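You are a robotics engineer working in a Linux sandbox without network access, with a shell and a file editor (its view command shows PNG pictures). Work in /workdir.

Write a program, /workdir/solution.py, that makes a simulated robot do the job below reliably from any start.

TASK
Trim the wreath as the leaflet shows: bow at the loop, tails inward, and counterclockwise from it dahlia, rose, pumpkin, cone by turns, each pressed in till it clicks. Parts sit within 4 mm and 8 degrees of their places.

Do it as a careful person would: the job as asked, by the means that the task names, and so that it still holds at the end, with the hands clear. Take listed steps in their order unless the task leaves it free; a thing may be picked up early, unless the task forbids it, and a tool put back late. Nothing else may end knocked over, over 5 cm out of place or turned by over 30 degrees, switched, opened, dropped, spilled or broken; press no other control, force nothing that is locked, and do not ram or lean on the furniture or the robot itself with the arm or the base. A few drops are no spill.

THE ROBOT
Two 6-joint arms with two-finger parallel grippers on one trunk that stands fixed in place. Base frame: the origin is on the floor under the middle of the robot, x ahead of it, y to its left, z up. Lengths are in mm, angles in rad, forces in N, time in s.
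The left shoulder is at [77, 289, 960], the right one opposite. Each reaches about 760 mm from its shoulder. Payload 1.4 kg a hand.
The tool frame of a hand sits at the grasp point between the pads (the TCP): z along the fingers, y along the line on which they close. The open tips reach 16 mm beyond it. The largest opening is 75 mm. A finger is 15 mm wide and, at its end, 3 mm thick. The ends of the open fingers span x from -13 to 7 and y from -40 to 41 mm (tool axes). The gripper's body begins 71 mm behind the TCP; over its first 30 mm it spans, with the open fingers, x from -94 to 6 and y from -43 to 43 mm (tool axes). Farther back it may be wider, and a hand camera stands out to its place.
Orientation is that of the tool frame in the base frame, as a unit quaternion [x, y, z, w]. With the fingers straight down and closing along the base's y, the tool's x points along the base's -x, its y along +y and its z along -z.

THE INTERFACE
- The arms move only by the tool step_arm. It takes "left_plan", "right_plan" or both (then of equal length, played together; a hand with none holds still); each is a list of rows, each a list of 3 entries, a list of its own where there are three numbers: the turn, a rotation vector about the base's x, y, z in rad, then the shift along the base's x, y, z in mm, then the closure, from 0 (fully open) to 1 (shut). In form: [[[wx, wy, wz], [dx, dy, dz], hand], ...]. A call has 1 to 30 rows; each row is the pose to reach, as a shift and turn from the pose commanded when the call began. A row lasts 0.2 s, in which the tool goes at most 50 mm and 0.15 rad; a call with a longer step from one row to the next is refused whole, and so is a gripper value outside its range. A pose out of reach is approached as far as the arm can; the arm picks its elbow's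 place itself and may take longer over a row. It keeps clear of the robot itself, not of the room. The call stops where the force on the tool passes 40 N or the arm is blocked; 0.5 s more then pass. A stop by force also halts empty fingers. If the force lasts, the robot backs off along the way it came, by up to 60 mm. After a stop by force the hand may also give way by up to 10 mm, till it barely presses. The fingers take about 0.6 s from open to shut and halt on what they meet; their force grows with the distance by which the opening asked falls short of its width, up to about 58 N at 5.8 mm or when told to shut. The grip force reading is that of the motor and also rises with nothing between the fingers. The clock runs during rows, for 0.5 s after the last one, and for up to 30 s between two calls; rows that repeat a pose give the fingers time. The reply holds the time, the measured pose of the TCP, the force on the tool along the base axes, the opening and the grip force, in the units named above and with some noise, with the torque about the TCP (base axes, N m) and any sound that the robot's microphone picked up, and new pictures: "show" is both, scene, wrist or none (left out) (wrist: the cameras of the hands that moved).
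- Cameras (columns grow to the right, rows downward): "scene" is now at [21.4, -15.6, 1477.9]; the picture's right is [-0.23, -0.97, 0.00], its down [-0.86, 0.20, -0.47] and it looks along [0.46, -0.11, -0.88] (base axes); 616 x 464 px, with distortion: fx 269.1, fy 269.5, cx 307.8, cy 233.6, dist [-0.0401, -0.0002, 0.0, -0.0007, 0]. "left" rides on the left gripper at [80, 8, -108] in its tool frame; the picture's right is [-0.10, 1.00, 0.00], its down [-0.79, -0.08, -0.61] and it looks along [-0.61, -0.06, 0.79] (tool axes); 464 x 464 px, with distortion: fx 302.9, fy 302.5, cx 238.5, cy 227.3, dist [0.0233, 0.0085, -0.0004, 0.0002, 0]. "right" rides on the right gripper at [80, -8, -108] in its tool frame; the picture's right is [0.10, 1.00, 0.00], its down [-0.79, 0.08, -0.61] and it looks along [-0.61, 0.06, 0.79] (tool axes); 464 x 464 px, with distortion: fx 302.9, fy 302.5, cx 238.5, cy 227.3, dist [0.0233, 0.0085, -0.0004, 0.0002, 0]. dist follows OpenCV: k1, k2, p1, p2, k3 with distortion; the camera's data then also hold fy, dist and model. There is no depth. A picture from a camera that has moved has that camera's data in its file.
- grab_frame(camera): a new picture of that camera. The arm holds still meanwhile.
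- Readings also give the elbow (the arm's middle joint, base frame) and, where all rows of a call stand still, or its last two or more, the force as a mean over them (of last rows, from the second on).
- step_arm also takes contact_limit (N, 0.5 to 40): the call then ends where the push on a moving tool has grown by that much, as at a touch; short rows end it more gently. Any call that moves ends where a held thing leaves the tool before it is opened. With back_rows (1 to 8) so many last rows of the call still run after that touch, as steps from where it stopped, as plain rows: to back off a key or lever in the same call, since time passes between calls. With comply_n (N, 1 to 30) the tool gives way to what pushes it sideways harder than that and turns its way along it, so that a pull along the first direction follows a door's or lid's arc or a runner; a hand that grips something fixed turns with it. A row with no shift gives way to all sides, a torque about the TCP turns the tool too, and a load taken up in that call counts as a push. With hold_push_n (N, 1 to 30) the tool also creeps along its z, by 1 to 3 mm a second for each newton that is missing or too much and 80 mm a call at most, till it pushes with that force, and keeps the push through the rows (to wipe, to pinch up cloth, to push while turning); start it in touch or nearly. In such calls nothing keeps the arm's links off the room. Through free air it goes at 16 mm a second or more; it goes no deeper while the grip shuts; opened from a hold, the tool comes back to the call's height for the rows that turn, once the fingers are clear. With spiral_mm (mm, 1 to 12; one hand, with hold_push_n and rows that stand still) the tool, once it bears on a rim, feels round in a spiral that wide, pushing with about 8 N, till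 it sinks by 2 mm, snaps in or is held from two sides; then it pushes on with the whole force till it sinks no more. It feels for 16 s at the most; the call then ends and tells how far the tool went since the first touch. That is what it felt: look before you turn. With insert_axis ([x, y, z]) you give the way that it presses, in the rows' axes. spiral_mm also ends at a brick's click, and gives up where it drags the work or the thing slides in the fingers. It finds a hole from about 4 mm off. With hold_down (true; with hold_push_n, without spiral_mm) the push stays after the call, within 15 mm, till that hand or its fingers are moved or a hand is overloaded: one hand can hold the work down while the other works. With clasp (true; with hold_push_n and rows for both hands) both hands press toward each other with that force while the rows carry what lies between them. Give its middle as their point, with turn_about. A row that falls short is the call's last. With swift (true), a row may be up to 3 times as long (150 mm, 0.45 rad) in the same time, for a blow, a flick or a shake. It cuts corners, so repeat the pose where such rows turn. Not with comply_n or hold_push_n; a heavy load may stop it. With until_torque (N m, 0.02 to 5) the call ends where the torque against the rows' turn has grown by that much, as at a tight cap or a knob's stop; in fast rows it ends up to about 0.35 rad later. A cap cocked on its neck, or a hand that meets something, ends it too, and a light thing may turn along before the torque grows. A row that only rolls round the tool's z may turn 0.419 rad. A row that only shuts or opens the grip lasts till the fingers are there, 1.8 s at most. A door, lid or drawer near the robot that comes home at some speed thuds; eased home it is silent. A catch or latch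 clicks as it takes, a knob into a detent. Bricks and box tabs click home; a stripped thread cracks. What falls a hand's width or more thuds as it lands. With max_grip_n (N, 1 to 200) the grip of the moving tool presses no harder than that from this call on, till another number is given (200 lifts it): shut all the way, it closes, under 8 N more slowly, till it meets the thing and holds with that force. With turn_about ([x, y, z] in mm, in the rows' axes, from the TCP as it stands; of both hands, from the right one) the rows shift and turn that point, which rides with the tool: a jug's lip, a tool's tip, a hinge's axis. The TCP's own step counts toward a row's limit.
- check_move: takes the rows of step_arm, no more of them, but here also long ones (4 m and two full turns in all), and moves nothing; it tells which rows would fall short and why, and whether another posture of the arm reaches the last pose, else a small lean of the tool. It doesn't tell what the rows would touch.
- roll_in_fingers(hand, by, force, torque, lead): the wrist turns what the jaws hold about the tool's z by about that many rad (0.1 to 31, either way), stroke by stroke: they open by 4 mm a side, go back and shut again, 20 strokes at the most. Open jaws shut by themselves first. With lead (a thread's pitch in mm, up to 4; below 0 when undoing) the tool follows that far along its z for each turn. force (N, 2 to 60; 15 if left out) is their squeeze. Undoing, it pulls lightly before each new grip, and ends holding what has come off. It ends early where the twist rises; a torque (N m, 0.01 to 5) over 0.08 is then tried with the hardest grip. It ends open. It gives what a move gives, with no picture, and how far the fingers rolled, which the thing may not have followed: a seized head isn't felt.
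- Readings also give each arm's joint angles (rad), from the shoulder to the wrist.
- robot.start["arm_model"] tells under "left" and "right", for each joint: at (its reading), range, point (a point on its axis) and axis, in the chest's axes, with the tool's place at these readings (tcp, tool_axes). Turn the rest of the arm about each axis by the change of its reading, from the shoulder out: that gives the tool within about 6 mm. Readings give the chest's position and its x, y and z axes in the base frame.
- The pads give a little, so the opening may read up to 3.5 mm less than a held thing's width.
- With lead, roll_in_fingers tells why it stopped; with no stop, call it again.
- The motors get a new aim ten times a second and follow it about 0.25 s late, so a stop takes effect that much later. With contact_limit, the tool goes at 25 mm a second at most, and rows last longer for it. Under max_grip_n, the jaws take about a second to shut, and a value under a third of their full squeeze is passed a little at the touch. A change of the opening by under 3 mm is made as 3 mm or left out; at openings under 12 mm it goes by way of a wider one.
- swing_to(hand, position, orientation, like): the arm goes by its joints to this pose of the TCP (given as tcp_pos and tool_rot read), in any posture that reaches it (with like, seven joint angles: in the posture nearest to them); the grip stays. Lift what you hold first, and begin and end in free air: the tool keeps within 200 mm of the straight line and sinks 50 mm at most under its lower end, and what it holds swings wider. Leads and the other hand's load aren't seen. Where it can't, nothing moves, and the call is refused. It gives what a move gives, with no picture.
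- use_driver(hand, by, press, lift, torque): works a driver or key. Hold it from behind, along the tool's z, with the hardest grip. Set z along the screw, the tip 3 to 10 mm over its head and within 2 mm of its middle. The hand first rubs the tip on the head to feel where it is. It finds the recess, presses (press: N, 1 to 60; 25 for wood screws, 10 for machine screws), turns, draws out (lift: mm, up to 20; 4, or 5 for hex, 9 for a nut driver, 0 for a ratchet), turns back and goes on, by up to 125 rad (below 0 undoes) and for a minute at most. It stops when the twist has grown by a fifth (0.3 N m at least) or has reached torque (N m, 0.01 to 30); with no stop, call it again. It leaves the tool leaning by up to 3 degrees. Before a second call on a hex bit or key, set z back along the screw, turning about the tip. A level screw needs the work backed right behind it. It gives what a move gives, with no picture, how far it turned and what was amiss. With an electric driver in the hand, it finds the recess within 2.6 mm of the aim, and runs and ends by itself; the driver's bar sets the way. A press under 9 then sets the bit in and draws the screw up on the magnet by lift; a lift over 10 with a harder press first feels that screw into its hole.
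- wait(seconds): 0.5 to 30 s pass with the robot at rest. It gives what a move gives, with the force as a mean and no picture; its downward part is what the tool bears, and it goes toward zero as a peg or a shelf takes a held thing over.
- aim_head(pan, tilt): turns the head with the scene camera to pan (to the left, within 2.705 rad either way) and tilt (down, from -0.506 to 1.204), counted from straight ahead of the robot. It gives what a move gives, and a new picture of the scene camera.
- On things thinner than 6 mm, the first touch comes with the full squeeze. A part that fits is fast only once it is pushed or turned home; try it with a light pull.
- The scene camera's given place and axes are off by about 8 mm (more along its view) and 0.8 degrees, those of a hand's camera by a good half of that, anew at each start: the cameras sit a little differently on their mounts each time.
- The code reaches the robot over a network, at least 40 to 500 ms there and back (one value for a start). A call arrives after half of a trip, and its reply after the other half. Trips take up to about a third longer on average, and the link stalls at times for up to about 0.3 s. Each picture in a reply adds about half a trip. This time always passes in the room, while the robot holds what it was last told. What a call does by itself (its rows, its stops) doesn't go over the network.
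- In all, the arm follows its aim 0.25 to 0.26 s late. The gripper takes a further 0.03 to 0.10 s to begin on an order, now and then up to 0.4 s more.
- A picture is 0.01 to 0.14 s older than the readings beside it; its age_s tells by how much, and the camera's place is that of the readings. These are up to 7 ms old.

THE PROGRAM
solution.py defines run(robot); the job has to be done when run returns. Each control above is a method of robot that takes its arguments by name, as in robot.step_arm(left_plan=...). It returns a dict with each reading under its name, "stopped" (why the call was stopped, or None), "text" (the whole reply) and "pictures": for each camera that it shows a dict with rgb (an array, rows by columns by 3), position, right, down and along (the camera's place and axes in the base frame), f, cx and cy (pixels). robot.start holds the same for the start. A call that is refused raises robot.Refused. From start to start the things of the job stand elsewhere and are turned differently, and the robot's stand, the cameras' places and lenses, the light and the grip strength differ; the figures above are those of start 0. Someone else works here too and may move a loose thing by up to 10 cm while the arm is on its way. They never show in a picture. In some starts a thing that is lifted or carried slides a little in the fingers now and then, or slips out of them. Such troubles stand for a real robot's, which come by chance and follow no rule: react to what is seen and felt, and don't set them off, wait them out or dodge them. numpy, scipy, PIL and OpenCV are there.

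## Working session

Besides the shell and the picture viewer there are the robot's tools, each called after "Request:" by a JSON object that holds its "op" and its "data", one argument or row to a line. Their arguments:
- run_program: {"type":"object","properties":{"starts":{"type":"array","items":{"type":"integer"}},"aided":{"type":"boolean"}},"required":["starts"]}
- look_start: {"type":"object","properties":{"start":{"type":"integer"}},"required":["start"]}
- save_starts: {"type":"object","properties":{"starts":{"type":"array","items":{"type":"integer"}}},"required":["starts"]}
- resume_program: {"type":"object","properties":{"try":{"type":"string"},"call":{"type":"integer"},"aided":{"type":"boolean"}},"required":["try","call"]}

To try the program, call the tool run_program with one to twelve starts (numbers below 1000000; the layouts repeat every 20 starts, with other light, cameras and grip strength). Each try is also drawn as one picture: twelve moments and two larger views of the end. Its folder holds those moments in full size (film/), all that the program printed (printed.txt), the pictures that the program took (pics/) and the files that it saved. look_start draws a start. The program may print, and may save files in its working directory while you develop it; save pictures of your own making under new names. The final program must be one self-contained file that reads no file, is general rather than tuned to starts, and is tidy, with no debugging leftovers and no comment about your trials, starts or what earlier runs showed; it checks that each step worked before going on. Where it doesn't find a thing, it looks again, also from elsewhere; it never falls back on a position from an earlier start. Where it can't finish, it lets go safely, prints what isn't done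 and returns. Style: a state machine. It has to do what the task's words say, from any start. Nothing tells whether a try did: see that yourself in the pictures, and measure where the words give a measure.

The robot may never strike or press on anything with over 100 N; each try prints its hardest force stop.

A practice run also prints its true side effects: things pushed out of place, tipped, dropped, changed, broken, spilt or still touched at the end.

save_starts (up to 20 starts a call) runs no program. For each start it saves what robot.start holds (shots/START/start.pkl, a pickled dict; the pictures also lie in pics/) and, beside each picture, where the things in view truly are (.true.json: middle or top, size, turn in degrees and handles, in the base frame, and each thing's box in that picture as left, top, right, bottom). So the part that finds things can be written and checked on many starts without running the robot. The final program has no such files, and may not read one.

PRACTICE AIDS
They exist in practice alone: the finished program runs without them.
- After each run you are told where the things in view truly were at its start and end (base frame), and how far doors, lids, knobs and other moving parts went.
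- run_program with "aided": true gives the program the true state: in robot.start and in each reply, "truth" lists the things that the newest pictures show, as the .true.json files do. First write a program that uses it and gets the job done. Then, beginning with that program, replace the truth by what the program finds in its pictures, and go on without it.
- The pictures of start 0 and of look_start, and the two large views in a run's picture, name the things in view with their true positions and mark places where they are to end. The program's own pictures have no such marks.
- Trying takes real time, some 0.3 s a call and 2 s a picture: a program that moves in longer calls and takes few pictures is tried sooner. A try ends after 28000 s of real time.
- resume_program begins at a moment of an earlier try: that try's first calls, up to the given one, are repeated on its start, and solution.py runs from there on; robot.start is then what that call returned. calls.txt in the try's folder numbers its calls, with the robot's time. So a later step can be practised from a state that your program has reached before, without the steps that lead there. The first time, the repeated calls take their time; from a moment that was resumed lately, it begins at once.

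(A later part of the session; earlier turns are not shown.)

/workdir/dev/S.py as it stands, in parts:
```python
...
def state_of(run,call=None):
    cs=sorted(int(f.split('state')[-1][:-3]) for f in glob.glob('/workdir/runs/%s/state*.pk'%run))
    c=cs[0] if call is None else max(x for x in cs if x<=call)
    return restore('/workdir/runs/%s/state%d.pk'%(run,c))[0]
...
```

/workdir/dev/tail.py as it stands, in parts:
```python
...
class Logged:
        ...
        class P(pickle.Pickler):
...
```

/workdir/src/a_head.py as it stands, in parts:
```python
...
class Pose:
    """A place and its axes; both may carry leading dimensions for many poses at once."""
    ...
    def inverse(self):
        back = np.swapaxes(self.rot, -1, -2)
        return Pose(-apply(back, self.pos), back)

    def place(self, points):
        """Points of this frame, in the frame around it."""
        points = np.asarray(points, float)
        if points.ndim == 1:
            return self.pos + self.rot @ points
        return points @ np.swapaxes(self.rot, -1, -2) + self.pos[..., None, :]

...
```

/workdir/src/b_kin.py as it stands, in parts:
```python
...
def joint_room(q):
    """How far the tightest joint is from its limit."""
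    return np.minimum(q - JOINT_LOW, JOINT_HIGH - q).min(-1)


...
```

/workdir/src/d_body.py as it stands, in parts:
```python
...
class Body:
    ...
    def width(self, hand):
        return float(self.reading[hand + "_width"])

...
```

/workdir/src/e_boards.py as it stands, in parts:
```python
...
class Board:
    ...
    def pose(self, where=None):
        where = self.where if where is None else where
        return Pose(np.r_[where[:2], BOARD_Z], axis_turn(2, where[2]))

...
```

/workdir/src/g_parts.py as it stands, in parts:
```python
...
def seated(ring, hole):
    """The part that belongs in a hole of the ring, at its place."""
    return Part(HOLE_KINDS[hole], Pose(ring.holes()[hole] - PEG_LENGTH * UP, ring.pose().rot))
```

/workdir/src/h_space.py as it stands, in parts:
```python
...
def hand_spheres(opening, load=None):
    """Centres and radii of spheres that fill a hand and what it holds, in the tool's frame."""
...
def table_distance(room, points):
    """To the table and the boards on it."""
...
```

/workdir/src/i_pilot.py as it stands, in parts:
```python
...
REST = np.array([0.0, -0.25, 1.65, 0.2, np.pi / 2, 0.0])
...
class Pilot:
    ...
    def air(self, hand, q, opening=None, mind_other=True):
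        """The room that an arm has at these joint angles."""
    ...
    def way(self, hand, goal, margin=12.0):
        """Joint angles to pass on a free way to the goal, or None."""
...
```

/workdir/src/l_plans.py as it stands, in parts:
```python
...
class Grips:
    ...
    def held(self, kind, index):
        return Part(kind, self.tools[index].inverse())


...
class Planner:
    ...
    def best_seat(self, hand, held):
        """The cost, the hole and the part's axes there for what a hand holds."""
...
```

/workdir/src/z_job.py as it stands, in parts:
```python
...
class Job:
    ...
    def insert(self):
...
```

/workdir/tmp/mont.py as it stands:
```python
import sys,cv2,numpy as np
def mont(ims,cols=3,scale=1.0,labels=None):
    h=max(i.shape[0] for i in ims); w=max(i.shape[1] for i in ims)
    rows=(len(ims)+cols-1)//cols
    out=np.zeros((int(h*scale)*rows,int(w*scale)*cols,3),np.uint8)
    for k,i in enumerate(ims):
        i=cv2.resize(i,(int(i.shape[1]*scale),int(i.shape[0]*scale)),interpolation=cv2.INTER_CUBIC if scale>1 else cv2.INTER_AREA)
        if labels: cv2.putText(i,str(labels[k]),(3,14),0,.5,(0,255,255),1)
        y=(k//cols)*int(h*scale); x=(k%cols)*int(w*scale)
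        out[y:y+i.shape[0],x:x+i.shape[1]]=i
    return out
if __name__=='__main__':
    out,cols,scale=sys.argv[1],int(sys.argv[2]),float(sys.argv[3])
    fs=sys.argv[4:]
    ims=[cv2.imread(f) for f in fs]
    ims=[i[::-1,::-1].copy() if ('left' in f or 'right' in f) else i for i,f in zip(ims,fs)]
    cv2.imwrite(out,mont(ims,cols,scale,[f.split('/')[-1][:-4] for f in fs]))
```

```bash
cd /workdir && cat src/e_boards.py src/k_eyes.py src/k_spot.py
```

```text
# ---------------------------------------------------------------- ring, racks and calibration

RING_INNER, RING_OUTER = 94.0, 166.0
HOLE_ANGLES = rad(np.r_[0.0, np.linspace(31.0, 329.0, 16)])
HOLE_RADII = np.r_[130.0, [142.0, 118.0] * 8]
RING_HOLES = np.c_[HOLE_RADII * np.cos(HOLE_ANGLES), HOLE_RADII * np.sin(HOLE_ANGLES)]
RACK_HOLES = np.array(list(itertools.product([-120.0, -40.0, 40.0, 120.0], [-40.0, 40.0])))
RACK_HALF = np.array([147.0, 67.0])
RACK_DEPTH = 12.0


@dataclass
class Board:
    """A flat wooden thing with a known pattern of holes; where is its x, y and yaw."""
    pattern: np.ndarray
    where: np.ndarray

    def pose(self, where=None):
        where = self.where if where is None else where
        return Pose(np.r_[where[:2], BOARD_Z], axis_turn(2, where[2]))

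    def holes(self, where=None):
        return self.pose(where).place(np.c_[self.pattern, np.zeros(len(self.pattern))])


def find_holes(rgb):
    """Pixels of small dark spots that have plain wood all round them."""
    image = blur(rgb.astype(np.float32), 0.7)
    red = image[..., 0]
    dark = red < 0.6 * cv2.morphologyEx(red, cv2.MORPH_CLOSE, disc(15))
    count, labels, stats, _ = cv2.connectedComponentsWithStats(dark.astype(np.uint8))
    found = []
    for label in range(1, count):
        x, y, w, h, area = stats[label]
        if area < 4 or max(w, h) > 36 or min(x, y) < 4 or x + w > rgb.shape[1] - 4 or y + h > rgb.shape[0] - 4:
            continue
        window = np.s_[y - 4:y + h + 4, x - 4:x + w + 4]
        spot = (labels[window] == label).astype(np.uint8)
        r, g, b = image[window][cv2.dilate(spot, disc(4)) > cv2.dilate(spot, disc(2))].T
        level = np.median(r)
        wooden = np.mean((r > 1.25 * b) & (r > 1.06 * g) & (r < 1.8 * g))
        if wooden < 0.9 or np.percentile(r, 8) < 0.78 * level or red[window][spot > 0].min() > 0.55 * level:
            continue
        weight = np.clip((0.9 - red[window] / level) / 0.4, 0, 1) * cv2.dilate(spot, disc(1))
        rows, columns = np.mgrid[window]
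        found.append(np.array([(weight * columns).sum(), (weight * rows).sum()]) / weight.sum())
    return np.array(found).reshape(-1, 2)


def pair_up(spots, expected, slopes):
    """Pairs spots with expected pixels that may be off together, by slopes @ unit noise.

    Returns the evidence over the best rival pairing, the spots' and the pixels' indices.
    """
    count = len(expected)
    flat = slopes.reshape(2 * count, -1)
    start = flat @ flat.T + np.diag(0.35 ** 2 + 0.03 ** 2 * (flat ** 2).sum(1))

    def evidence(mean, cover):
        blocks = cover.reshape(count, 2, count, 2)[np.arange(count), :, np.arange(count)] + 1e-6 * np.eye(2)
        miss = spots[:, None] - mean.reshape(-1, 2)
        square = np.einsum("sni,nij,snj->sn", miss, np.linalg.inv(blocks), miss)
        return np.where(square < 16, 10.0 - 0.5 * np.log(np.linalg.det(blocks)) - square / 2, -np.inf)

    found = {frozenset(): 0.0}
    for seed in map(tuple, np.argwhere(evidence(expected, start) > -6)):
        if any(seed in pairs for pairs in found):
            continue
        mean, cover, pairs, total = expected.ravel(), start, [], 0.0
        gains, pair = evidence(mean, cover), seed
        while not pairs or gains[pair] > 0:
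            total += gains[pair]
            pairs.append(pair)
            rows = slice(2 * pair[1], 2 * pair[1] + 2)
            gain = cover[:, rows] @ np.linalg.inv(cover[rows, rows])
            mean, cover = mean + gain @ (spots[pair[0]] - mean[rows]), cover - gain @ cover[rows]
            gains = evidence(mean, cover)
            gains[[spot for spot, _ in pairs]] = gains[:, [hole for _, hole in pairs]] = -np.inf
            pair = np.unravel_index(gains.argmax(), gains.shape)
        found[frozenset(pairs)] = total
    best = max(found, key=found.get)
    rival = max(total for pairs, total in found.items() if not pairs & best)
    return (found[best] - rival, *np.array(sorted(best), int).reshape(-1, 2).T)


class Calibration:
    """Fits the errors of both arms and the boards' places to the holes and fingertips seen."""
    WOBBLE = rad([0.06, 0.06, 0.06, 0.09, 0.12, 0.09])
    BOARD_SPREAD = [9.0, 9.0, rad(1.5)]

    def __init__(self, models, boards):
        self.models = models
        self.boards = boards
        size = len(ArmModel.PRIOR)
        self.slots = {hand: np.arange(size) + size * i for i, hand in enumerate(HANDS)}
        self.board_slots = 2 * size + np.arange(3 * len(boards))
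        self.mean = self._state()
        self.prior = self.doubt = np.diag(np.r_[ArmModel.SPREAD, ArmModel.SPREAD, self.BOARD_SPREAD * len(boards)] ** 2)
        self.sightings = []

    def _state(self):
        return np.concatenate([self.models[hand].errors for hand in HANDS] + [board.where for board in self.boards])

    def holes(self, nudge=0.0):
        places = (self._state()[self.board_slots] + nudge).reshape(-1, 3)
        return np.concatenate([board.holes(where) for board, where in zip(self.boards, places)])

    def _expect(self, view, fingertips=False):
        """Pixels of all holes (or the fingertips), and their slopes by the state and by this pose's wobble."""
        model = self.models[view.camera]
        steps = model.SPREAD * 1e-3
        errors = model.errors + np.vstack([np.zeros(len(steps)), np.diag(steps)])
        cameras = model.mount(errors) if fingertips else model.tool(view.q, errors) @ model.mount(errors)
        seen = view.pixels(cameras.local(FINGERTIPS if fingertips else self.holes()))
        slopes = np.zeros(seen.shape[1:] + self.mean.shape)
        slopes[..., self.slots[view.camera]] = np.moveaxis(seen[1:] - seen[0], 0, -1) / steps
        if not fingertips:
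            for slot, nudge in zip(self.board_slots, 1e-4 * np.eye(len(self.board_slots))):
                slopes[..., slot] = (view.pixels(cameras[0].local(self.holes(nudge))) - seen[0]) / 1e-4
        return seen[0], slopes, slopes[..., self.slots[view.camera][:6]] * self.WOBBLE

    def match(self, view, needed):
        """The indices of the holes that a hand's picture surely shows, and their pixels."""
        spots = find_holes(view.rgb)
        expected, slopes, wobble = self._expect(view)
        near = np.flatnonzero(view.inside(expected, -60))
        if len(spots) and len(near):
            spread = np.concatenate([slopes @ np.linalg.cholesky(self.doubt), 1.5 * wobble], -1)
            evidence, mine, theirs = pair_up(spots, expected[near], 1.3 * spread[near])
            if evidence > needed:
                return near[theirs], spots[mine]
        return np.zeros(0, int), np.zeros((0, 2))

    def add(self, view, needed=12.0):
        """Takes in a hand's picture and gives it the best pose; tells which holes it showed."""
        indices, pixels = self.match(view, needed)
        if len(indices):
            self.sightings.append((view, indices, pixels, False))
            self.solve()
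        model, q = self.models[view.camera], view.q
        view.tool = model.tool(q)
        if len(indices):
            expected, _, wobble = self._expect(view)
            wobble = 2.0 * wobble[indices].reshape(-1, 6)
            miss = (pixels - expected[indices]).ravel()
            q = q + 2.0 * self.WOBBLE * np.linalg.solve(wobble.T @ wobble + 0.3 ** 2 * np.eye(6), wobble.T @ miss)
        view.pose = model.tool(q) @ model.mount()
        return indices

    def add_fingertips(self, views):
        pixels = find_fingertips(views, self.models[views[0].camera].mount())
        if pixels is not None:
            self.sightings.append((views[0], [0, 1], pixels, True))
            self.solve()
        return pixels is not None

    def solve(self):
        for step in range(2):
            normal = np.linalg.inv(self.prior)
            pull = normal @ (self.mean - self._state())
            for view, indices, pixels, fingertips in self.sightings:
                expected, slopes, wobble = (a[indices].reshape(2 * len(indices), -1) for a in self._expect(view, fingertips))
                noise = (0.7 if fingertips else 0.3) ** 2 * np.eye(len(wobble)) + wobble @ wobble.T
                white = np.linalg.inv(np.linalg.cholesky(noise))
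                miss, slopes = white @ (pixels.ravel() - expected[:, 0]), white @ slopes
                trust = 1 / (1 + (miss / 4) ** 2) if step else np.ones(len(miss))
                normal += slopes.T @ (slopes * trust[:, None])
                pull += slopes.T @ (miss * trust)
            self.doubt = np.linalg.inv(normal)
            state = self._state() + self.doubt @ pull
            for hand in HANDS:
                self.models[hand].errors = state[self.slots[hand]]
            for board, where in zip(self.boards, state[self.board_slots].reshape(-1, 3)):
                board.where = where

    def digest(self):
        """Folds the pictures so far into the prior; the boards may creep a little from here on."""
        self.doubt[self.board_slots, self.board_slots] += np.array([0.4, 0.4, rad(0.15)] * len(self.boards)) ** 2
        self.mean, self.prior, self.sightings = self._state(), self.doubt, []

    def relocate(self, board, where, doubt):
        """A board may have been moved and is now about there."""
        self.digest()
        slots = self.board_slots.reshape(-1, 3)[[other is board for other in self.boards]][0]
        self.doubt[slots, slots] += np.square([doubt, doubt, doubt / RING_OUTER])
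        board.where = self.mean[slots] = where


FINGERTIPS = np.array([[4.7, -38.7, 16.0], [4.7, 38.7, 16.0]])


def find_fingertips(views, mount):
    """Pixels of the open fingers' ends, from pictures in which only the background changes."""
    image = blur(np.max([view.rgb.max(2) for view in views], 0).astype(np.float32), 0.6)
    found = []
    for tip in FINGERTIPS:
        near, root = views[0].pixels(mount.local([tip, tip + [0.0, 3.0 * np.sign(tip[1]), -20.0]]))
        along = unit(near - root)
        steps = np.arange(-28.0, 28.0, 0.25)
        grid = near + steps[:, None, None] * along + steps[None, :, None] * [along[1], -along[0]]
        patch = sample(image, grid)
        dark = (patch < np.percentile(patch, [3, 50]).mean()).astype(np.uint8)
        _, labels = cv2.connectedComponents(dark)
        finger = labels == np.bincount(labels[0][dark[0] > 0], minlength=1).argmax()
        end = np.flatnonzero(finger.any(1)).max()
        if not dark[0].any() or end > len(steps) - 8:
            return None
        found.append(grid[max(end - 8, 0):end + 1][finger[max(end - 8, 0):end + 1]].mean(0))
    span, expected = np.diff(found, axis=0)[0], np.diff(views[0].pixels(mount.local(FINGERTIPS)), axis=0)[0]
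    return np.array(found) if norm(span - expected) < 0.09 * norm(expected) else None
# ---------------------------------------------------------------- looking round

def table_colour(views, ring):
    """The colour that the table inside the ring has in these pictures of one camera."""
    points = lift(ring.where[:2] + np.array(list(itertools.product(range(-40, 41, 20), repeat=2))), TABLE_Z)
    colours = []
    for view in views:
        shown = view.inside(view.project(points), 3) & ((view.camera == "scene") | in_open_view(view.pose.local(points)))
        colours.append(sample(view.rgb, view.project(points))[shown])
    return np.median(np.vstack(colours), 0)


def trued_pose(view, pixels, points):
    """The pose near the given one from which the head's camera shows these points at these pixels."""
    doubt = np.r_[rad([0.8] * 3), [8.0] * 3]

    def seen(step):
        return view.pixels(view.pose.nudged(step * doubt).local(points)).ravel()
    slopes = np.stack([seen(step) - seen(0 * step) for step in np.eye(6)], 1)
    step = np.linalg.solve(slopes.T @ slopes + np.eye(6), slopes.T @ (pixels.ravel() - seen(np.zeros(6))))
    return view.pose.nudged(step * doubt)


def spread_out(q, count, first):
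    """Indices of joint angles that lie far apart, from the first on and in an order that keeps the way short."""
    weighted = q * [1.5, 1.5, 1.5, 1.0, 1.2, 0.6]
    chosen = [first]
    while len(chosen) < min(count, len(q)):
        chosen.append(norm(weighted[:, None] - weighted[chosen]).min(1).argmax())
    tour = [chosen.pop(0)]
    while chosen:
        tour.append(chosen.pop(np.abs(q[chosen] - q[tour[-1]]).max(1).argmin()))
    return tour


def calibration_tour(pilot, hand):
    """Joint angles from which a hand's camera sees the ring from all sides, and the rack on its side."""
    ring = pilot.room.ring
    q, cameras = pilot.viewpoints(hand, ring.pose().pos, [230.0, 290.0, 350.0], margin=35)
    seen = in_open_view(cameras.local(ring.holes())).sum(1)
    steep = unit(cameras.pos - ring.pose().pos)[:, 2]
    good = (seen >= 8) & (steep > 0.4)
    tour = list(q[good][spread_out(q[good], 7, (seen + 8 * steep)[good].argmax())]) if good.any() else []
    for rack in pilot.room.racks:
        if (rack.where[1] - ring.where[1]) * HANDS[hand] > 0:
            for end in rack.pose().place([[-90.0, 0, 0], [90.0, 0, 0]]):
                q, cameras = pilot.viewpoints(hand, end, [230.0, 290.0], margin=25)
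                seen = sum(worth * in_open_view(cameras.local(board.holes())).sum(1) for board, worth in ((rack, 1.3), (ring, 0.3)))
                tour += [q[(seen + 8 * unit(cameras.pos - end)[:, 2]).argmax()]] if len(q) else []
    return tour


def hidden_cost(planner, cameras, point):
    """How nearly the boards and other parts stand between these cameras and a point."""
    lines = point + unit(cameras - point)[:, None] * np.arange(32.0, 130.0, 8.0)[:, None]
    gaps = np.minimum(table_distance(planner.room, lines), parts_distance(planner.placed() + planner.loose, lines))
    return np.clip(1 - gaps.min(1) / 16, 0, 2)


def close_views(planner, hand, point):
    """Joint angles for two slanted looks at a point of the table, from well apart."""
    q, cameras = planner.pilot.viewpoints(hand, point, [165.0, 215.0])
    directions = unit(cameras.pos - point)
    costs = ((np.arcsin(directions[:, 2]) - rad(35)) / rad(30)) ** 2 + 2 * hidden_cost(planner, cameras.pos, point)
    costs += 0.15 * norm(q - REST) + stretch(q)
    best = np.argsort(costs)[:400]
    apart = np.minimum(angle_between(directions[best, None], directions[best]), rad(75))
    pairs = costs[best, None] + costs[best] - apart / rad(25)
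    return q[best[list(np.unravel_index(pairs.argmin(), pairs.shape))]] if len(q) else q


def side_view(pilot, hand):
    """Joint angles from which the other hand's camera sees the stem of what this hand holds, or None."""
    tool = pilot.body.tool(hand)
    part = pilot.loads[hand].on(tool)
    stem = part.pose.place(np.outer([0.0, 10.0, 20.0], UP))
    q, cameras = pilot.viewpoints(OTHER[hand], stem[2], [150.0, 185.0], margin=15)
    directions = unit(cameras.pos - stem[1])
    own = unit(tool.place(pilot.body.models[hand].mount().pos) - stem[1])
    costs = 2 * (directions @ own) ** 2 + 2 * (directions @ part.axis) ** 2 + 0.1 * norm(q - REST) + stretch(q)
    best = np.argsort(costs)[:300]
    lines = (stem[:, None] + directions[best, None, None] * np.arange(6.0, 100.0, 6.0)[:, None]).reshape(len(best), -1, 3)
    centres, radii = hand_spheres(pilot.body.width(hand))
    gaps = sphere_gaps(lines, np.zeros(lines.shape[1]), tool.place(centres), radii)
    return q[best[(costs[best] + np.clip(1 - gaps / 6, 0, 2)).argmin()]] if len(q) else None


def hole_view(planner, hand, tool, hole):
    """Joint angles near a tool's pose over a hole, from which its camera sees the hole past what it holds."""
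    pilot, model = planner.pilot, planner.body.models[hand]
    back, rise, nod = grid_of(np.arange(-40.0, 81.0, 20.0), np.arange(0.0, 41.0, 20.0), rad(np.arange(-40, 41, 10)))
    rot = tool.rot @ axis_turn(1, nod)
    ahead = unit(np.cross(tool.rot[:, 1], UP))
    tools = lifted(Pose(tool.pos - np.outer(back, ahead), rot), planner.body.width(hand), pilot.loads[hand])
    tools = tools.shifted(np.outer(rise, UP))
    q, cameras = model.joints(tools), tools @ model.mount()
    local = cameras.local(hole[None])[:, 0]
    lines = hole + unit(cameras.pos - hole)[:, None] * np.arange(20.0, 140.0, 6.0)[:, None]
    centres, radii = pilot.spheres(hand, q)
    gaps = np.minimum(sphere_gaps(lines, np.zeros(lines.shape[1]), centres, radii), parts_distance(planner.placed(), lines).min(1))
    costs = norm(q - model.joints(tool)) + 2 * (1 - unit(cameras.pos - hole)[:, 2]) + 3 * np.clip(1 - gaps / 14, 0, 1)
    costs += 20 * np.maximum(np.abs(local[:, :2]).max(1) / np.maximum(local[:, 2], 1) - 0.55, 0)
    return q[np.where((joint_room(q) > 0) & (pilot.air(hand, q) > 2), costs, np.inf).argmin()]
# ---------------------------------------------------------------- spotting parts from afar

SPOT_Z = 770.0
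LOOP = np.array([186.0, 0.0, -10.0])


@dataclass(eq=False)
class Spot:
    """Where a part seems to be, and how much the place looks like it."""
    part: Part
    score: float


def likely_part(view, kind, xy, sockets):
    """A part that shows at this place of the plan: upright in a hole if there is one, else on the table."""
    pixel = view.project(lift([xy], SPOT_Z))
    misses = norm(sockets[:, :2] - view.at_height(pixel, BOARD_Z - RACK_DEPTH + kind.waist)[0, :2])
    if kind.round and misses.min() < 11:
        return Part(kind, Pose(sockets[misses.argmin()] - RACK_DEPTH * UP, np.eye(3)))
    return Part(kind, Pose(view.at_height(pixel, TABLE_Z + 26)[0] - kind.waist * UP, np.eye(3)))


def disc_mean(plan, radius):
    kernel = disc(int(radius / CELL)).astype(np.float32)
    return cv2.filter2D(plan.astype(np.float32), -1, kernel / kernel.sum())


def speckle(image):
    """How much the brightness of plain grey pixels varies in every direction, as among a rose's petals."""
    smooth = blur(image, 0.5)
    plain = (np.ptp(smooth, axis=2) < 0.085 * (smooth.sum(2) + 0.06)) & (smooth[..., 1] > 0.33)
    plain = cv2.erode(plain.astype(np.float32), np.ones((3, 3), np.uint8))
    light = np.log(smooth.mean(2) + 0.05)
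    slopes = [np.tanh(slope / 0.08) * plain for slope in np.gradient(light - cv2.medianBlur(light, 5))]
    xx, xy, yy = (blur(a * b, 2.6) for a, b in itertools.combinations_with_replacement(slopes, 2))
    return np.sqrt(np.maximum((xx + yy) / 2 - np.hypot((xx - yy) / 2, xy), 0))


def kind_plans(view, white):
    """For each kind, a plan of the table that nears 1 where the picture has a blob like it."""
    image = view.rgb.astype(np.float32) / np.float32(white)
    top = from_above(view, image, SPOT_Z)
    maps = {name: np.clip(2 * sure - 1, 0, 1) for name, sure in colour_maps(top).items()}
    plans = {kind: disc_mean(maps[kind.colour], 16) - 0.8 * np.maximum(disc_mean(maps[kind.colour], 44) - 0.25, 0)
             for kind in (DAHLIA, PUMPKIN, CONE)}
    coloured = disc_mean(np.maximum.reduce([maps[kind.colour] for kind in plans]), 34)
    plans[ROSE] = 2.4 * disc_mean(from_above(view, speckle(image), SPOT_Z), 14) - 0.2 - np.maximum(coloured - 0.1, 0)
    plans[BOW] = 2 * disc_mean(maps["red"] * soft(top[..., 2] / (top[..., 0] + 0.02) - 0.33, 0.12), 44)
    return plans


def spot_parts(view, white, room, sockets, known):
    """Blobs that look like parts, apart from the known ones."""
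    plans = kind_plans(view, white)
    rays = lift(GRID, SPOT_Z) - view.pose.pos
    free = (GRID[..., 0] > room.front - 10) & (GRID[..., 1] > room.wall) & (GRID[..., 1] < room.left)
    free &= view.inside(view.project(lift(GRID, SPOT_Z)), 4)
    for back in (0.0, 0.05, 0.1, 0.2, 0.3):
        x, y = np.moveaxis(in_plan(room.leaflet, GRID - back * rays[..., :2]), -1, 0)
        free &= (np.abs(y) > LEAFLET_WIDTH / 2 + 14) | (x < -6 - back * rays[..., 2] * LEAFLET_RISE[0] / LEAFLET_RISE[2])
    for place in view.at_height(view.project([room.ring.pose().place(LOOP), *(part.middle for part in known)]), SPOT_Z):
        free &= norm(GRID - place[:2]) > 28
    spots = []
    for kind in (BOW, PUMPKIN, DAHLIA, CONE, ROSE):
        plan = blur(plans[kind].astype(np.float32), 1.5) * free
        tops = np.argwhere((plan > 0.3) & (plan == cv2.dilate(plan, disc(10))))
        for index in sorted(map(tuple, tops), key=lambda index: -plan[index]):
            if free[index] and (kind is not DAHLIA or plans[BOW][index] < 0.35):
                spots.append(Spot(likely_part(view, kind, GRID[index], sockets), plan[index]))
                free &= (norm(GRID - GRID[index]) > 26) | (plan[index] < 0.45)
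    return spots
```

```bash
cd /workdir && cat dev/tail.py dev/S.py dev/build.py dev/stop.py dev/up16.py tmp/show.py; sed -n 1,200p runs/017_start7/calls.txt | cut -c1-200 | sed -n 104,135p; ls runs/017_start7 runs/017_start7/pics | head -80
```

```text
import sys,pickle,os,time,traceback,io
np.set_printoptions(precision=1,suppress=True,linewidth=200)
class Logged:
    def __init__(s,robot):
        s.robot=robot;s.start=robot.start;s.Refused=robot.Refused;s.n=0;s.f=open('dev.txt','w');s.p=open('log.pk','wb');s.keep('start',{},robot.start);s.clock=0;s.truth=robot.start.get('truth')
    def keep(s,name,k,r):
        r=dict(r);r['pictures']={c:{**p,'rgb':cv2.imencode('.png',np.ascontiguousarray(p['rgb']))[1]} for c,p in (r.get('pictures') or {}).items()}
        pickle.dump((name,k,r),s.p);s.p.flush()
    def say(s,*a): print(*a,file=s.f,flush=True)
    def __getattr__(s,name):
        def f(**k):
            r=getattr(s.robot,name)(**k);s.n+=1;s.keep(name,k,r);s.clock=r.get('clock',s.clock);s.truth=r.get('truth',s.truth)
            extra=[l for l in r['text'].split('\n') if l and not l.startswith(('left_','right_','chest','head','clock','stops so','right joints','left joints'))]
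            h=None if name!='step_arm' else 'left' if 'left_plan' in k else 'right'
            if h: s.say('   #%d'%(s.n+OFFSET),h[0],{a:b for a,b in k.items() if 'plan' not in a} or '',len(k[h+'_plan']),np.array(k[h+'_plan'][-1][1]),'->',np.array(r[h+'_tcp_pos']),'F',np.array(r[h+'_wrist_force']),'w',r[h+'_width'],r[h+'_grasp_force'],'t',r.get('clock'),extra or '')
            else: s.say('   #%d'%(s.n+OFFSET),name,k)
            return r
        return f
def note(*a): LOG.say(*[('%.2f'%x if isinstance(x,float) else x) for x in a])
def checkpoint(job,state):
    note('==',state.__name__,'#%d'%(LOG.n+OFFSET),'t',LOG.clock,'cpu %.0f'%time.process_time())
    if state.__name__ in KEEP:
        robot,job.body.robot=job.body.robot,None;job.body.reading.pop('pictures',None)
        class P(pickle.Pickler):
            def persistent_id(s,o): return o.name if isinstance(o,Kind) else 'class '+o.__name__ if isinstance(o,type) and globals().get(o.__name__) is o and o.__module__==Job.__module__ else None
        P(open('state%d.pk'%(LOG.n+OFFSET),'wb')).dump((job,state.__name__));job.body.robot=robot
def restore(path):
    class U(pickle.Unpickler):
        def persistent_load(s,i): return globals()[i[6:]] if i.startswith('class ') else next(k for k in KINDS if k.name==i)
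    return U(open(path,'rb')).load()
KEEP=('choose','inspect','insert','press_bow')
RESUME=None;OFFSET=0;EXPERIMENT=None
def run(robot):
    global LOG,OFFSET
    LOG=Logged(robot)
    try:
        if RESUME:
            OFFSET=RESUME[1];job,state=restore('/workdir/runs/%s/state%d.pk'%RESUME[:2]);job.body.robot=LOG
            fresh=Job.__new__(Job);fresh.body=job.body
            if len(RESUME)>2: state=RESUME[2]
            if 'upgrade' in globals(): upgrade(job)
        else: job,state=Job(LOG),'survey'
        if EXPERIMENT: EXPERIMENT(job)
        else: job.run(getattr(job,state))
    except Exception:
        LOG.say(traceback.format_exc());print('CRASH',traceback.format_exc()[-600:])
import sys,glob,pickle,time,os
sys.path.insert(0,'/workdir/tmp')
for _f in sorted(glob.glob('/workdir/src/*.py'))+['/workdir/dev/tail.py']: exec(compile(open(_f).read(),_f,'exec'))
np.set_printoptions(precision=2,suppress=True,linewidth=170)
from mont import mont
class _Q:
    n=0;clock=0;truth=None
    def say(s,*a): print(*a)
LOG=_Q()
def read_pose(r,h): return Pose(np.array(r[h+'_tcp_pos'],float),Rotation.from_quat(r[h+'_tool_rot']).as_matrix())
def models_of(start): return {h:ArmModel(h,read_pose(start,h).inverse()@given_pose(start['pictures'][h])) for h in HANDS}
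def true_ring(start):
    t=[t for t in start['truth'] if 'ring' in t['name']][0];a=rad(t['yaw']+90)
    return Board(RING_HOLES,np.array([t['centre'][0]-21*np.cos(a),t['centre'][1]-21*np.sin(a),a]))
def read_log(run,want=None):
    "list of (name,args,reply); pictures decoded for the calls in want (all if None). Index = call number less the resume offset"
    L=[];f=open('/workdir/runs/%s/log.pk'%run,'rb')
    while True:
        try: n,k,r=pickle.load(f)
        except Exception: return L
        if want is None or len(L) in want:
            for p in r['pictures'].values(): p['rgb']=cv2.imdecode(p['rgb'],1)
        else: r['pictures']={}
        L.append((n,k,r))
def offset_of(run):
    import re;m=re.search(r"^RESUME=\('[^']*', (\d+)",open('/workdir/runs/%s/solution.py'%run).read(),re.M);return int(m.group(1)) if m else 0
def state_of(run,call=None):
    cs=sorted(int(f.split('state')[-1][:-3]) for f in glob.glob('/workdir/runs/%s/state*.pk'%run))
    c=cs[0] if call is None else max(x for x in cs if x<=call)
    return restore('/workdir/runs/%s/state%d.pk'%(run,c))[0]
def log_views(L,models):
    play={h:0. for h in HANDS};prev=L[0][2];out=[]
    for i,(n,k,r) in enumerate(L):
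        r={**prev,'pictures':{},**r}
        for h in HANDS:
            dq=inverse(h,read_pose(r,h))[0]-inverse(h,read_pose(prev,h))[0];play[h]=np.clip(play[h]+dq,-ArmModel.BASE_PLAY,ArmModel.BASE_PLAY)
        prev=r
        for c,p in r.get('pictures',{}).items():
            if n=='grab_frame' and c!=k['camera']:continue
            v=View(c,p);v.call=i;v.r=r;v.qs={h:inverse(h,read_pose(r,h))-np.eye(6)[0]*play[h] for h in HANDS}
            if c in HANDS:
                v.q=inverse(c,v.pose@models[c].given_mount.inverse());v.q[0]-=play[c];v.opening=r[c+'_width']
            out.append(v)
    return out
def repose(v,models):
    if v.camera in HANDS: m=models[v.camera];v.tool=m.tool(v.q);v.pose=v.tool@m.mount()
def up(v): return (v.rgb[::-1,::-1,::-1] if v.camera!='scene' else v.rgb[...,::-1]).copy()
def true_things(L):
    T=[]
    for n,k,r in L:
        for t in r.get('truth') or []:
            if ('pick' in t['name'] or 'bow' in t['name']) and not any(u['name']==t['name'] and norm(np.array(u['centre'])-t['centre'])<10 for u in T): T.append(t)
    return T
"""build.py final | dev [RUN CALL [STATE]] [file.py ...]"""
import glob,sys,re
s='\n\n'.join(open(f).read() for f in sorted(glob.glob('/workdir/src/*.py')))
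a=sys.argv[1:]
if a[0]=='final': s=''.join(l for l in s.splitlines(True) if not l.rstrip().endswith('#dev'))
else:
    s+='\n\n'+open('/workdir/dev/tail.py').read()
    r=[x for x in a[1:] if not x.endswith('.py')]
    if r: s+='\nRESUME=%r\n'%((r[0],int(r[1]),*r[2:]),)
    for x in a[1:]:
        if x.endswith('.py'): s+='\n\n'+open(x).read()
compile(s,'solution','exec');open('/workdir/solution.py','w').write(s)
_cp=checkpoint
def checkpoint(job,state):
    _cp(job,state)
    if state.__name__=='choose' and (len(job.planner.filled)>=4 or job.setbacks>=4) or job.setbacks>=6: raise RuntimeError('enough')
def upgrade(job):
    job.body.clicks=0;job.planner=Planner(job.pilot);job.part=job.hand=job.handover=None;job.duds,job.tried,job.missed=[],[],[];job.passes=job.setbacks=0
import sys;sys.path.insert(0,'/workdir/dev')
from S import *
o=offset_of(sys.argv[1]);cs=[int(c)-o for c in sys.argv[4:]];L=read_log(sys.argv[1],cs);cols=int(sys.argv[2]);sc=float(sys.argv[3]);ims=[];lab=[]
for c in cs:
    for cam,p in L[c][2]['pictures'].items():
        if L[c][0]=='grab_frame' and cam!=L[c][1]['camera']: continue
        im=up(View(cam,p));ims.append((255*np.clip(im/215,0,1)**.8).astype(np.uint8));lab.append('%d %s'%(c+o,cam[0]))
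cv2.imwrite('/workdir/tmp/m.png',mont(ims,cols,sc,lab))
104 221.4 s step_arm
105 221.7 s grab_frame
106 222.2 s grab_frame
107 226.5 s step_arm
108 228.4 s step_arm
109 228.7 s grab_frame
110 230.0 s step_arm
111 231.6 s step_arm
112 233.0 s step_arm
113 234.2 s step_arm
114 235.3 s step_arm
115 236.9 s step_arm
116 238.2 s step_arm
117 239.8 s step_arm
118 241.2 s step_arm
119 242.3 s step_arm
120 243.5 s step_arm
121 244.7 s step_arm
122 245.9 s step_arm
123 247.0 s step_arm
124 249.0 s step_arm
125 250.7 s step_arm
126 252.3 s step_arm
127 254.1 s step_arm
128 258.3 s step_arm
129 258.6 s grab_frame
130 259.0 s grab_frame
131 263.3 s step_arm
132 265.8 s step_arm
133 266.1 s grab_frame
134 267.4 s step_arm
135 269.0 s step_arm
runs/017_start7:
calls.txt
dev.txt
film
film.png
log.pk
pics
printed.txt
solution.py
state100.pk
state106.pk
state126.pk
state130.pk
state152.pk
state156.pk
state181.pk
state194.pk
state198.pk
state41.pk
state53.pk
state68.pk
state85.pk

runs/017_start7/pics:
055_scene.json
055_scene.png
057_right.json
057_right.png
060_right.json
060_right.png
063_right.json
063_right.png
073_right.json
073_right.png
074_left.json
074_left.png
094_left.json
094_left.png
095_right.json
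095_right.png
115_right.json
115_right.png
116_left.json
116_left.png
133_left.json
133_left.png
134_right.json
134_right.png
137_left.json
137_left.png
159_left.json
159_left.png
160_right.json
160_right.png
164_left.json
164_left.png
188_left.json
188_left.png
189_right.json
189_right.png
192_left.json
192_left.png
220_scene.json
220_scene.png
222_right.json
222_right.png
224_right.json
224_right.png
226_right.json
226_right.png
234_right.json
234_right.png
235_left.json
235_left.png
```

```bash
cd /workdir && sed -n '/== insert #106/,/== inspect #126/p' runs/017_start7/dev.txt | cut -c1-220; tail -30 runs/017_start7/dev.txt | cut -c1-220; python3 tmp/show.py 017_start7 4 1.0 105 106 109 129 130 133 197 198
```

```text
== insert #106 t 221.40 cpu 19
   #107 r  14 [  -3.9 -319.7  320. ] -> [ 484.1 -297.7 1263.9] F [ 1.4 -0.7  1.5] w 75.1 0.0 t 226.5 
SEAT 5 cost 1.15 z [ 1.6 -3.2 -9.3]
   #108 l  5 [-51.9 132.  -37.2] -> [438.1 206.8 866.3] F [ 0.7  0.8 -0.2] w 43.9 59.3 t 228.4 
   #109 grab_frame {'camera': 'left'}
  holes [ 5  7  6  4  8  3  9  2 10  1] True moved [0.1 0.1 0. ]
   #110 l  2 [-1.9  0.6  2.6] -> [436.1 207.1 869.6] F [ 0.8 -0.3 -0.1] w 43.9 59.6 t 230.0 
   #111 l  4 [  0.    0.  -67.7] -> [436.3 208.5 804.9] F [-0.6 -0.6  0.2] w 43.9 59.6 t 231.6 
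   #112 l  3 [ -0.5  -0.9 -11.5] -> [435.  206.9 792.9] F [ 1.4 -0.4  0.8] w 43.9 59.2 t 233.0 
   #113 l  2 [ 0.4 -0.6  0.5] -> [434.9 206.9 792.8] F [0.2 0.6 0.5] w 43.9 58.9 t 234.2 
   #114 l  2 [ 0.5 -0.6  0.6] -> [435.9 206.6 792.4] F [-0.7  0.3 -0.6] w 43.9 59.0 t 235.3 
   #115 l  4 [ -7.2   2.5 -13.7] -> [435.1 207.6 782.2] F [-1.2  0.2 -0.4] w 43.9 59.4 t 236.9 
PECK [-0.1  0.3  2.5] [-1.4  0.5 -7.7] surface 0.00 [-1.2  0.2 -0.4]
   #116 l  3 [-10.2   3.4 -12.5] -> [434.8 206.6 776.5] F [-0.9 -0.1  5.6] w 43.9 59.2 t 238.2 
PRESS 7.00 [ -1.6   0.5 -13.4] [-0.9 -0.1  5.6]
   #117 l  3 [-12.1   4.2 -16.1] -> [434.5 206.4 775.3] F [-0.9 -0.6 11.8] w 43.9 59.2 t 239.8 
PRESS 12.00 [ -2.    0.6 -14.6] [-0.9 -0.6 11.8]
   #118 l  3 [-9.6  2.8 -8.9] -> [434.2 207.5 774.9] F [-0.9 -0.3 15.3] w 43.9 59.3 t 241.2 
PRESS 16.00 [ -2.4   2.1 -14.9] [-0.9 -0.3 15.3]
   #119 l  2 [-9.4  3.7 -7.6] -> [434.2 207.7 773.9] F [-0.3 -1.2 19.8] w 43.9 59.5 t 242.3 
PRESS 20.00 [ -2.5   2.8 -15.9] [-0.3 -1.2 19.8]
   #120 l  2 [-6.6  1.6 -6.1] -> [433.8 207.6 773.4] F [-1.1 -2.  21.5] w 43.9 59.8 t 243.5 
PRESS 23.00 [ -3.    3.  -16.4] [-1.1 -2.  21.5]
   #121 l  2 [-6.7  1.5 -5.4] -> [432.  208.  771.9] F [-1.5 -0.5 24. ] w 43.9 58.6 t 244.7 
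PRESS 26.00 [ -4.9   3.7 -17.9] [-1.5 -0.5 24. ]
   #122 l  2 [-8.   1.7 -5.7] -> [429.3 208.5 768.1] F [-2.2 -1.  28.4] w 43.9 59.4 t 245.9 
PRESS 29.00 [ -8.    4.6 -21.6] [-2.2 -1.  28.4]
   #123 l  2 [-6.4  1.4 -7.5] -> [429.1 208.2 767.1] F [-1.9 -0.1 31.1] w 43.9 59.3 t 247.0 
PRESS 32.00 [ -8.2   4.5 -22.6] [-1.9 -0.1 31.1]
   #124 l  6 [ 69.5 -21.1  58.1] -> [435.4 205.6 775.8] F [-0.6 -0.2  4.9] w 43.9 58.7 t 249.0 
   #125 l  5 [-0.8  2.2 39.1] -> [427.2 209.6 802.9] F [ 0.3  0.5 -0.4] w 43.9 59.5 t 250.7 
SETBACK the dahlia didn't go home
== recover #125 t 250.70 cpu 19
   #126 l  4 [-0.  -0.1 66. ] -> [426.9 209.5 869.8] F [ 0.5 -0.8 -0.1] w 43.9 58.6 t 252.3 
== inspect #126 t 252.30 cpu 19
   #193 r  2 [0. 0. 0.] -> [ 374.2 -247.7  781.7] F [-0.3  0.2 -0.5] w 45.4 59.6 t 368.0 
   #194 r  6 [-0.3  0.6 91.8] -> [ 371.6 -246.6  870. ] F [ 0.8  1.2 -0.3] w 45.4 60.3 t 370.0 
== inspect #194 t 370.00 cpu 28
   #195 r  10 [107.4 333.3  42.9] -> [479.5  86.9 916.2] F [-0.3 -1.1  0.6] w 45.4 60.0 t 372.9 
   #196 l  14 [ -56.2 -192.9 -355.2] -> [429.7 106.6 914.2] F [-1.2 -0.5  0.2] w 74.5 0.0 t 378.0 
   #197 grab_frame {'camera': 'right'}
   #198 grab_frame {'camera': 'left'}
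INSPECT right w 45.40 middle [0.1 1.  6.3] axis [-5.2  0.1 -8.5] tip moved [0.4 0.9 0.2] score 622.96 head 0.41 stem 79.39 doubt 1.27 1.18
  seat cost 0.20
== insert #198 t 378.00 cpu 31
SETBACK the left hand didn't get to its rest
== recover #198 t 378.00 cpu 32
== inspect #198 t 378.00 cpu 32
SETBACK the left hand didn't get to its rest
== recover #198 t 378.00 cpu 33
== inspect #198 t 378.00 cpu 33
SETBACK the left hand didn't get to its rest
== recover #198 t 378.00 cpu 34
Traceback (most recent call last):
  File "solution.py", line 2116, in run
    else: job.run(getattr(job,state))
          ~~~~~~~^^^^^^^^^^^^^^^^^^^^
  File "solution.py", line 1819, in run
    checkpoint(self, state)  #dev
    ~~~~~~~~~~^^^^^^^^^^^^^
  File "solution.py", line 2130, in checkpoint
    if state.__name__=='choose' and (len(job.planner.filled)>=4 or job.setbacks>=4) or job.setbacks>=6: raise RuntimeError('enough')
                                                                                                        ^^^^^^^^^^^^^^^^^^^^^^^^^^^^
RuntimeError: enough
```

View /workdir/tmp/m.png

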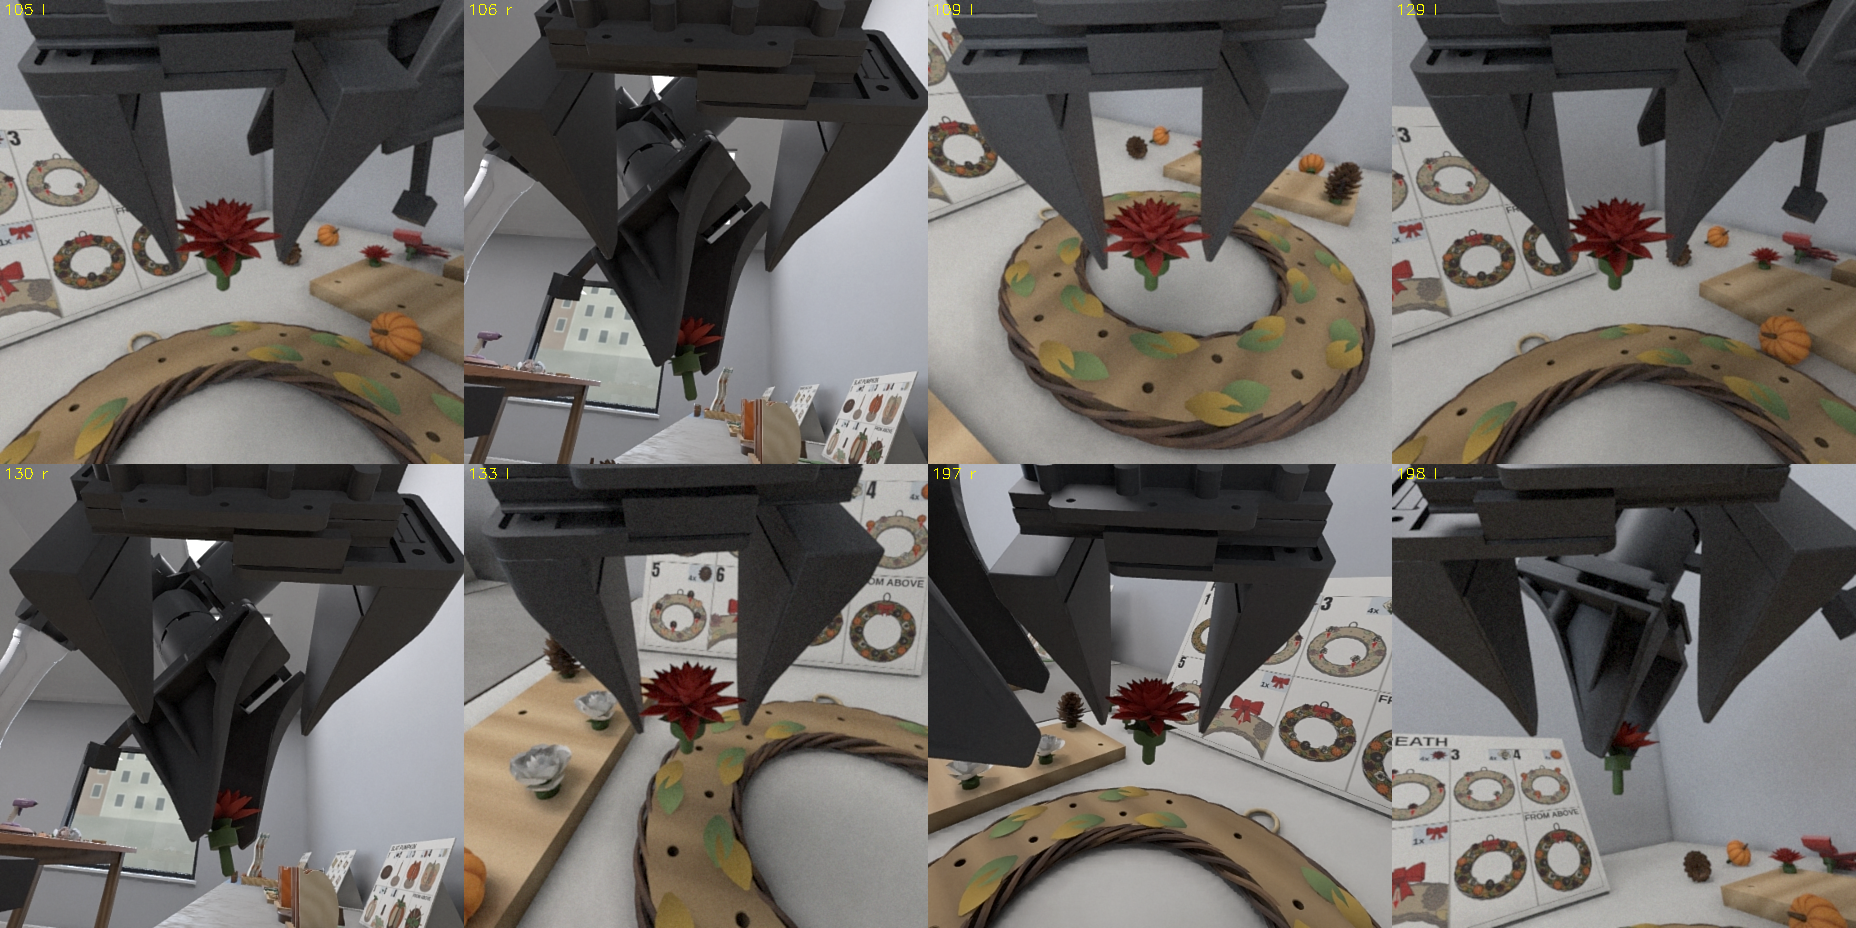

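```bash
cd /workdir
cat > tmp/h1.py <<'E'
import sys;sys.path.insert(0,'/workdir/dev')
from S import *
j=state_of('017_start7',106);held=j.pilot.loads['left']
c,hole,rot=j.planner.best_seat('left',held)
tool=Pose(seated(j.room.ring,hole).pose.pos,rot)@held.pose.inverse()
ce,ra=hand_spheres(j.body.width('left'));print('finger gap',(table_distance(j.room,tool.place(ce))-ra).min())
j=state_of('017_start7',198);P=j.pilot
q=j.body.q('left');print(q,joint_room(q),P.air('left',q),P.air('left',q,mind_other=False),P.air('left',REST))
sh=np.linspace(0,1,30)[:,None];print(P.air('left',q+sh*(REST-q)))
t=time.time();print(P.way('left',REST),time.time()-t)
print(P.air('left',q+0.03*np.vstack([np.eye(6),-np.eye(6)])))
E
python3 tmp/h1.py
```

```text
finger gap -0.04005132150166446
[ 0.47  0.07  2.59 -0.75  1.55 -0.01] 0.3604984751711182 17.11924191650911 22.87381737233386 143.89643966580525
[ 17.12   4.57  -8.37 -12.78  -8.95 -13.09 -12.57 -16.26 -12.86 -15.87 -13.45  -7.09  -1.83   5.53  12.47  19.75  27.2   34.26  43.02  53.05  64.01  75.63  87.73 100.17
 112.83 125.65 138.56 144.58 144.24 143.9 ]
None 1.345935344696045
[22.83 15.29 15.93 20.86 13.93 16.65 10.49 12.28  8.43 12.98 20.68 17.61]
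```

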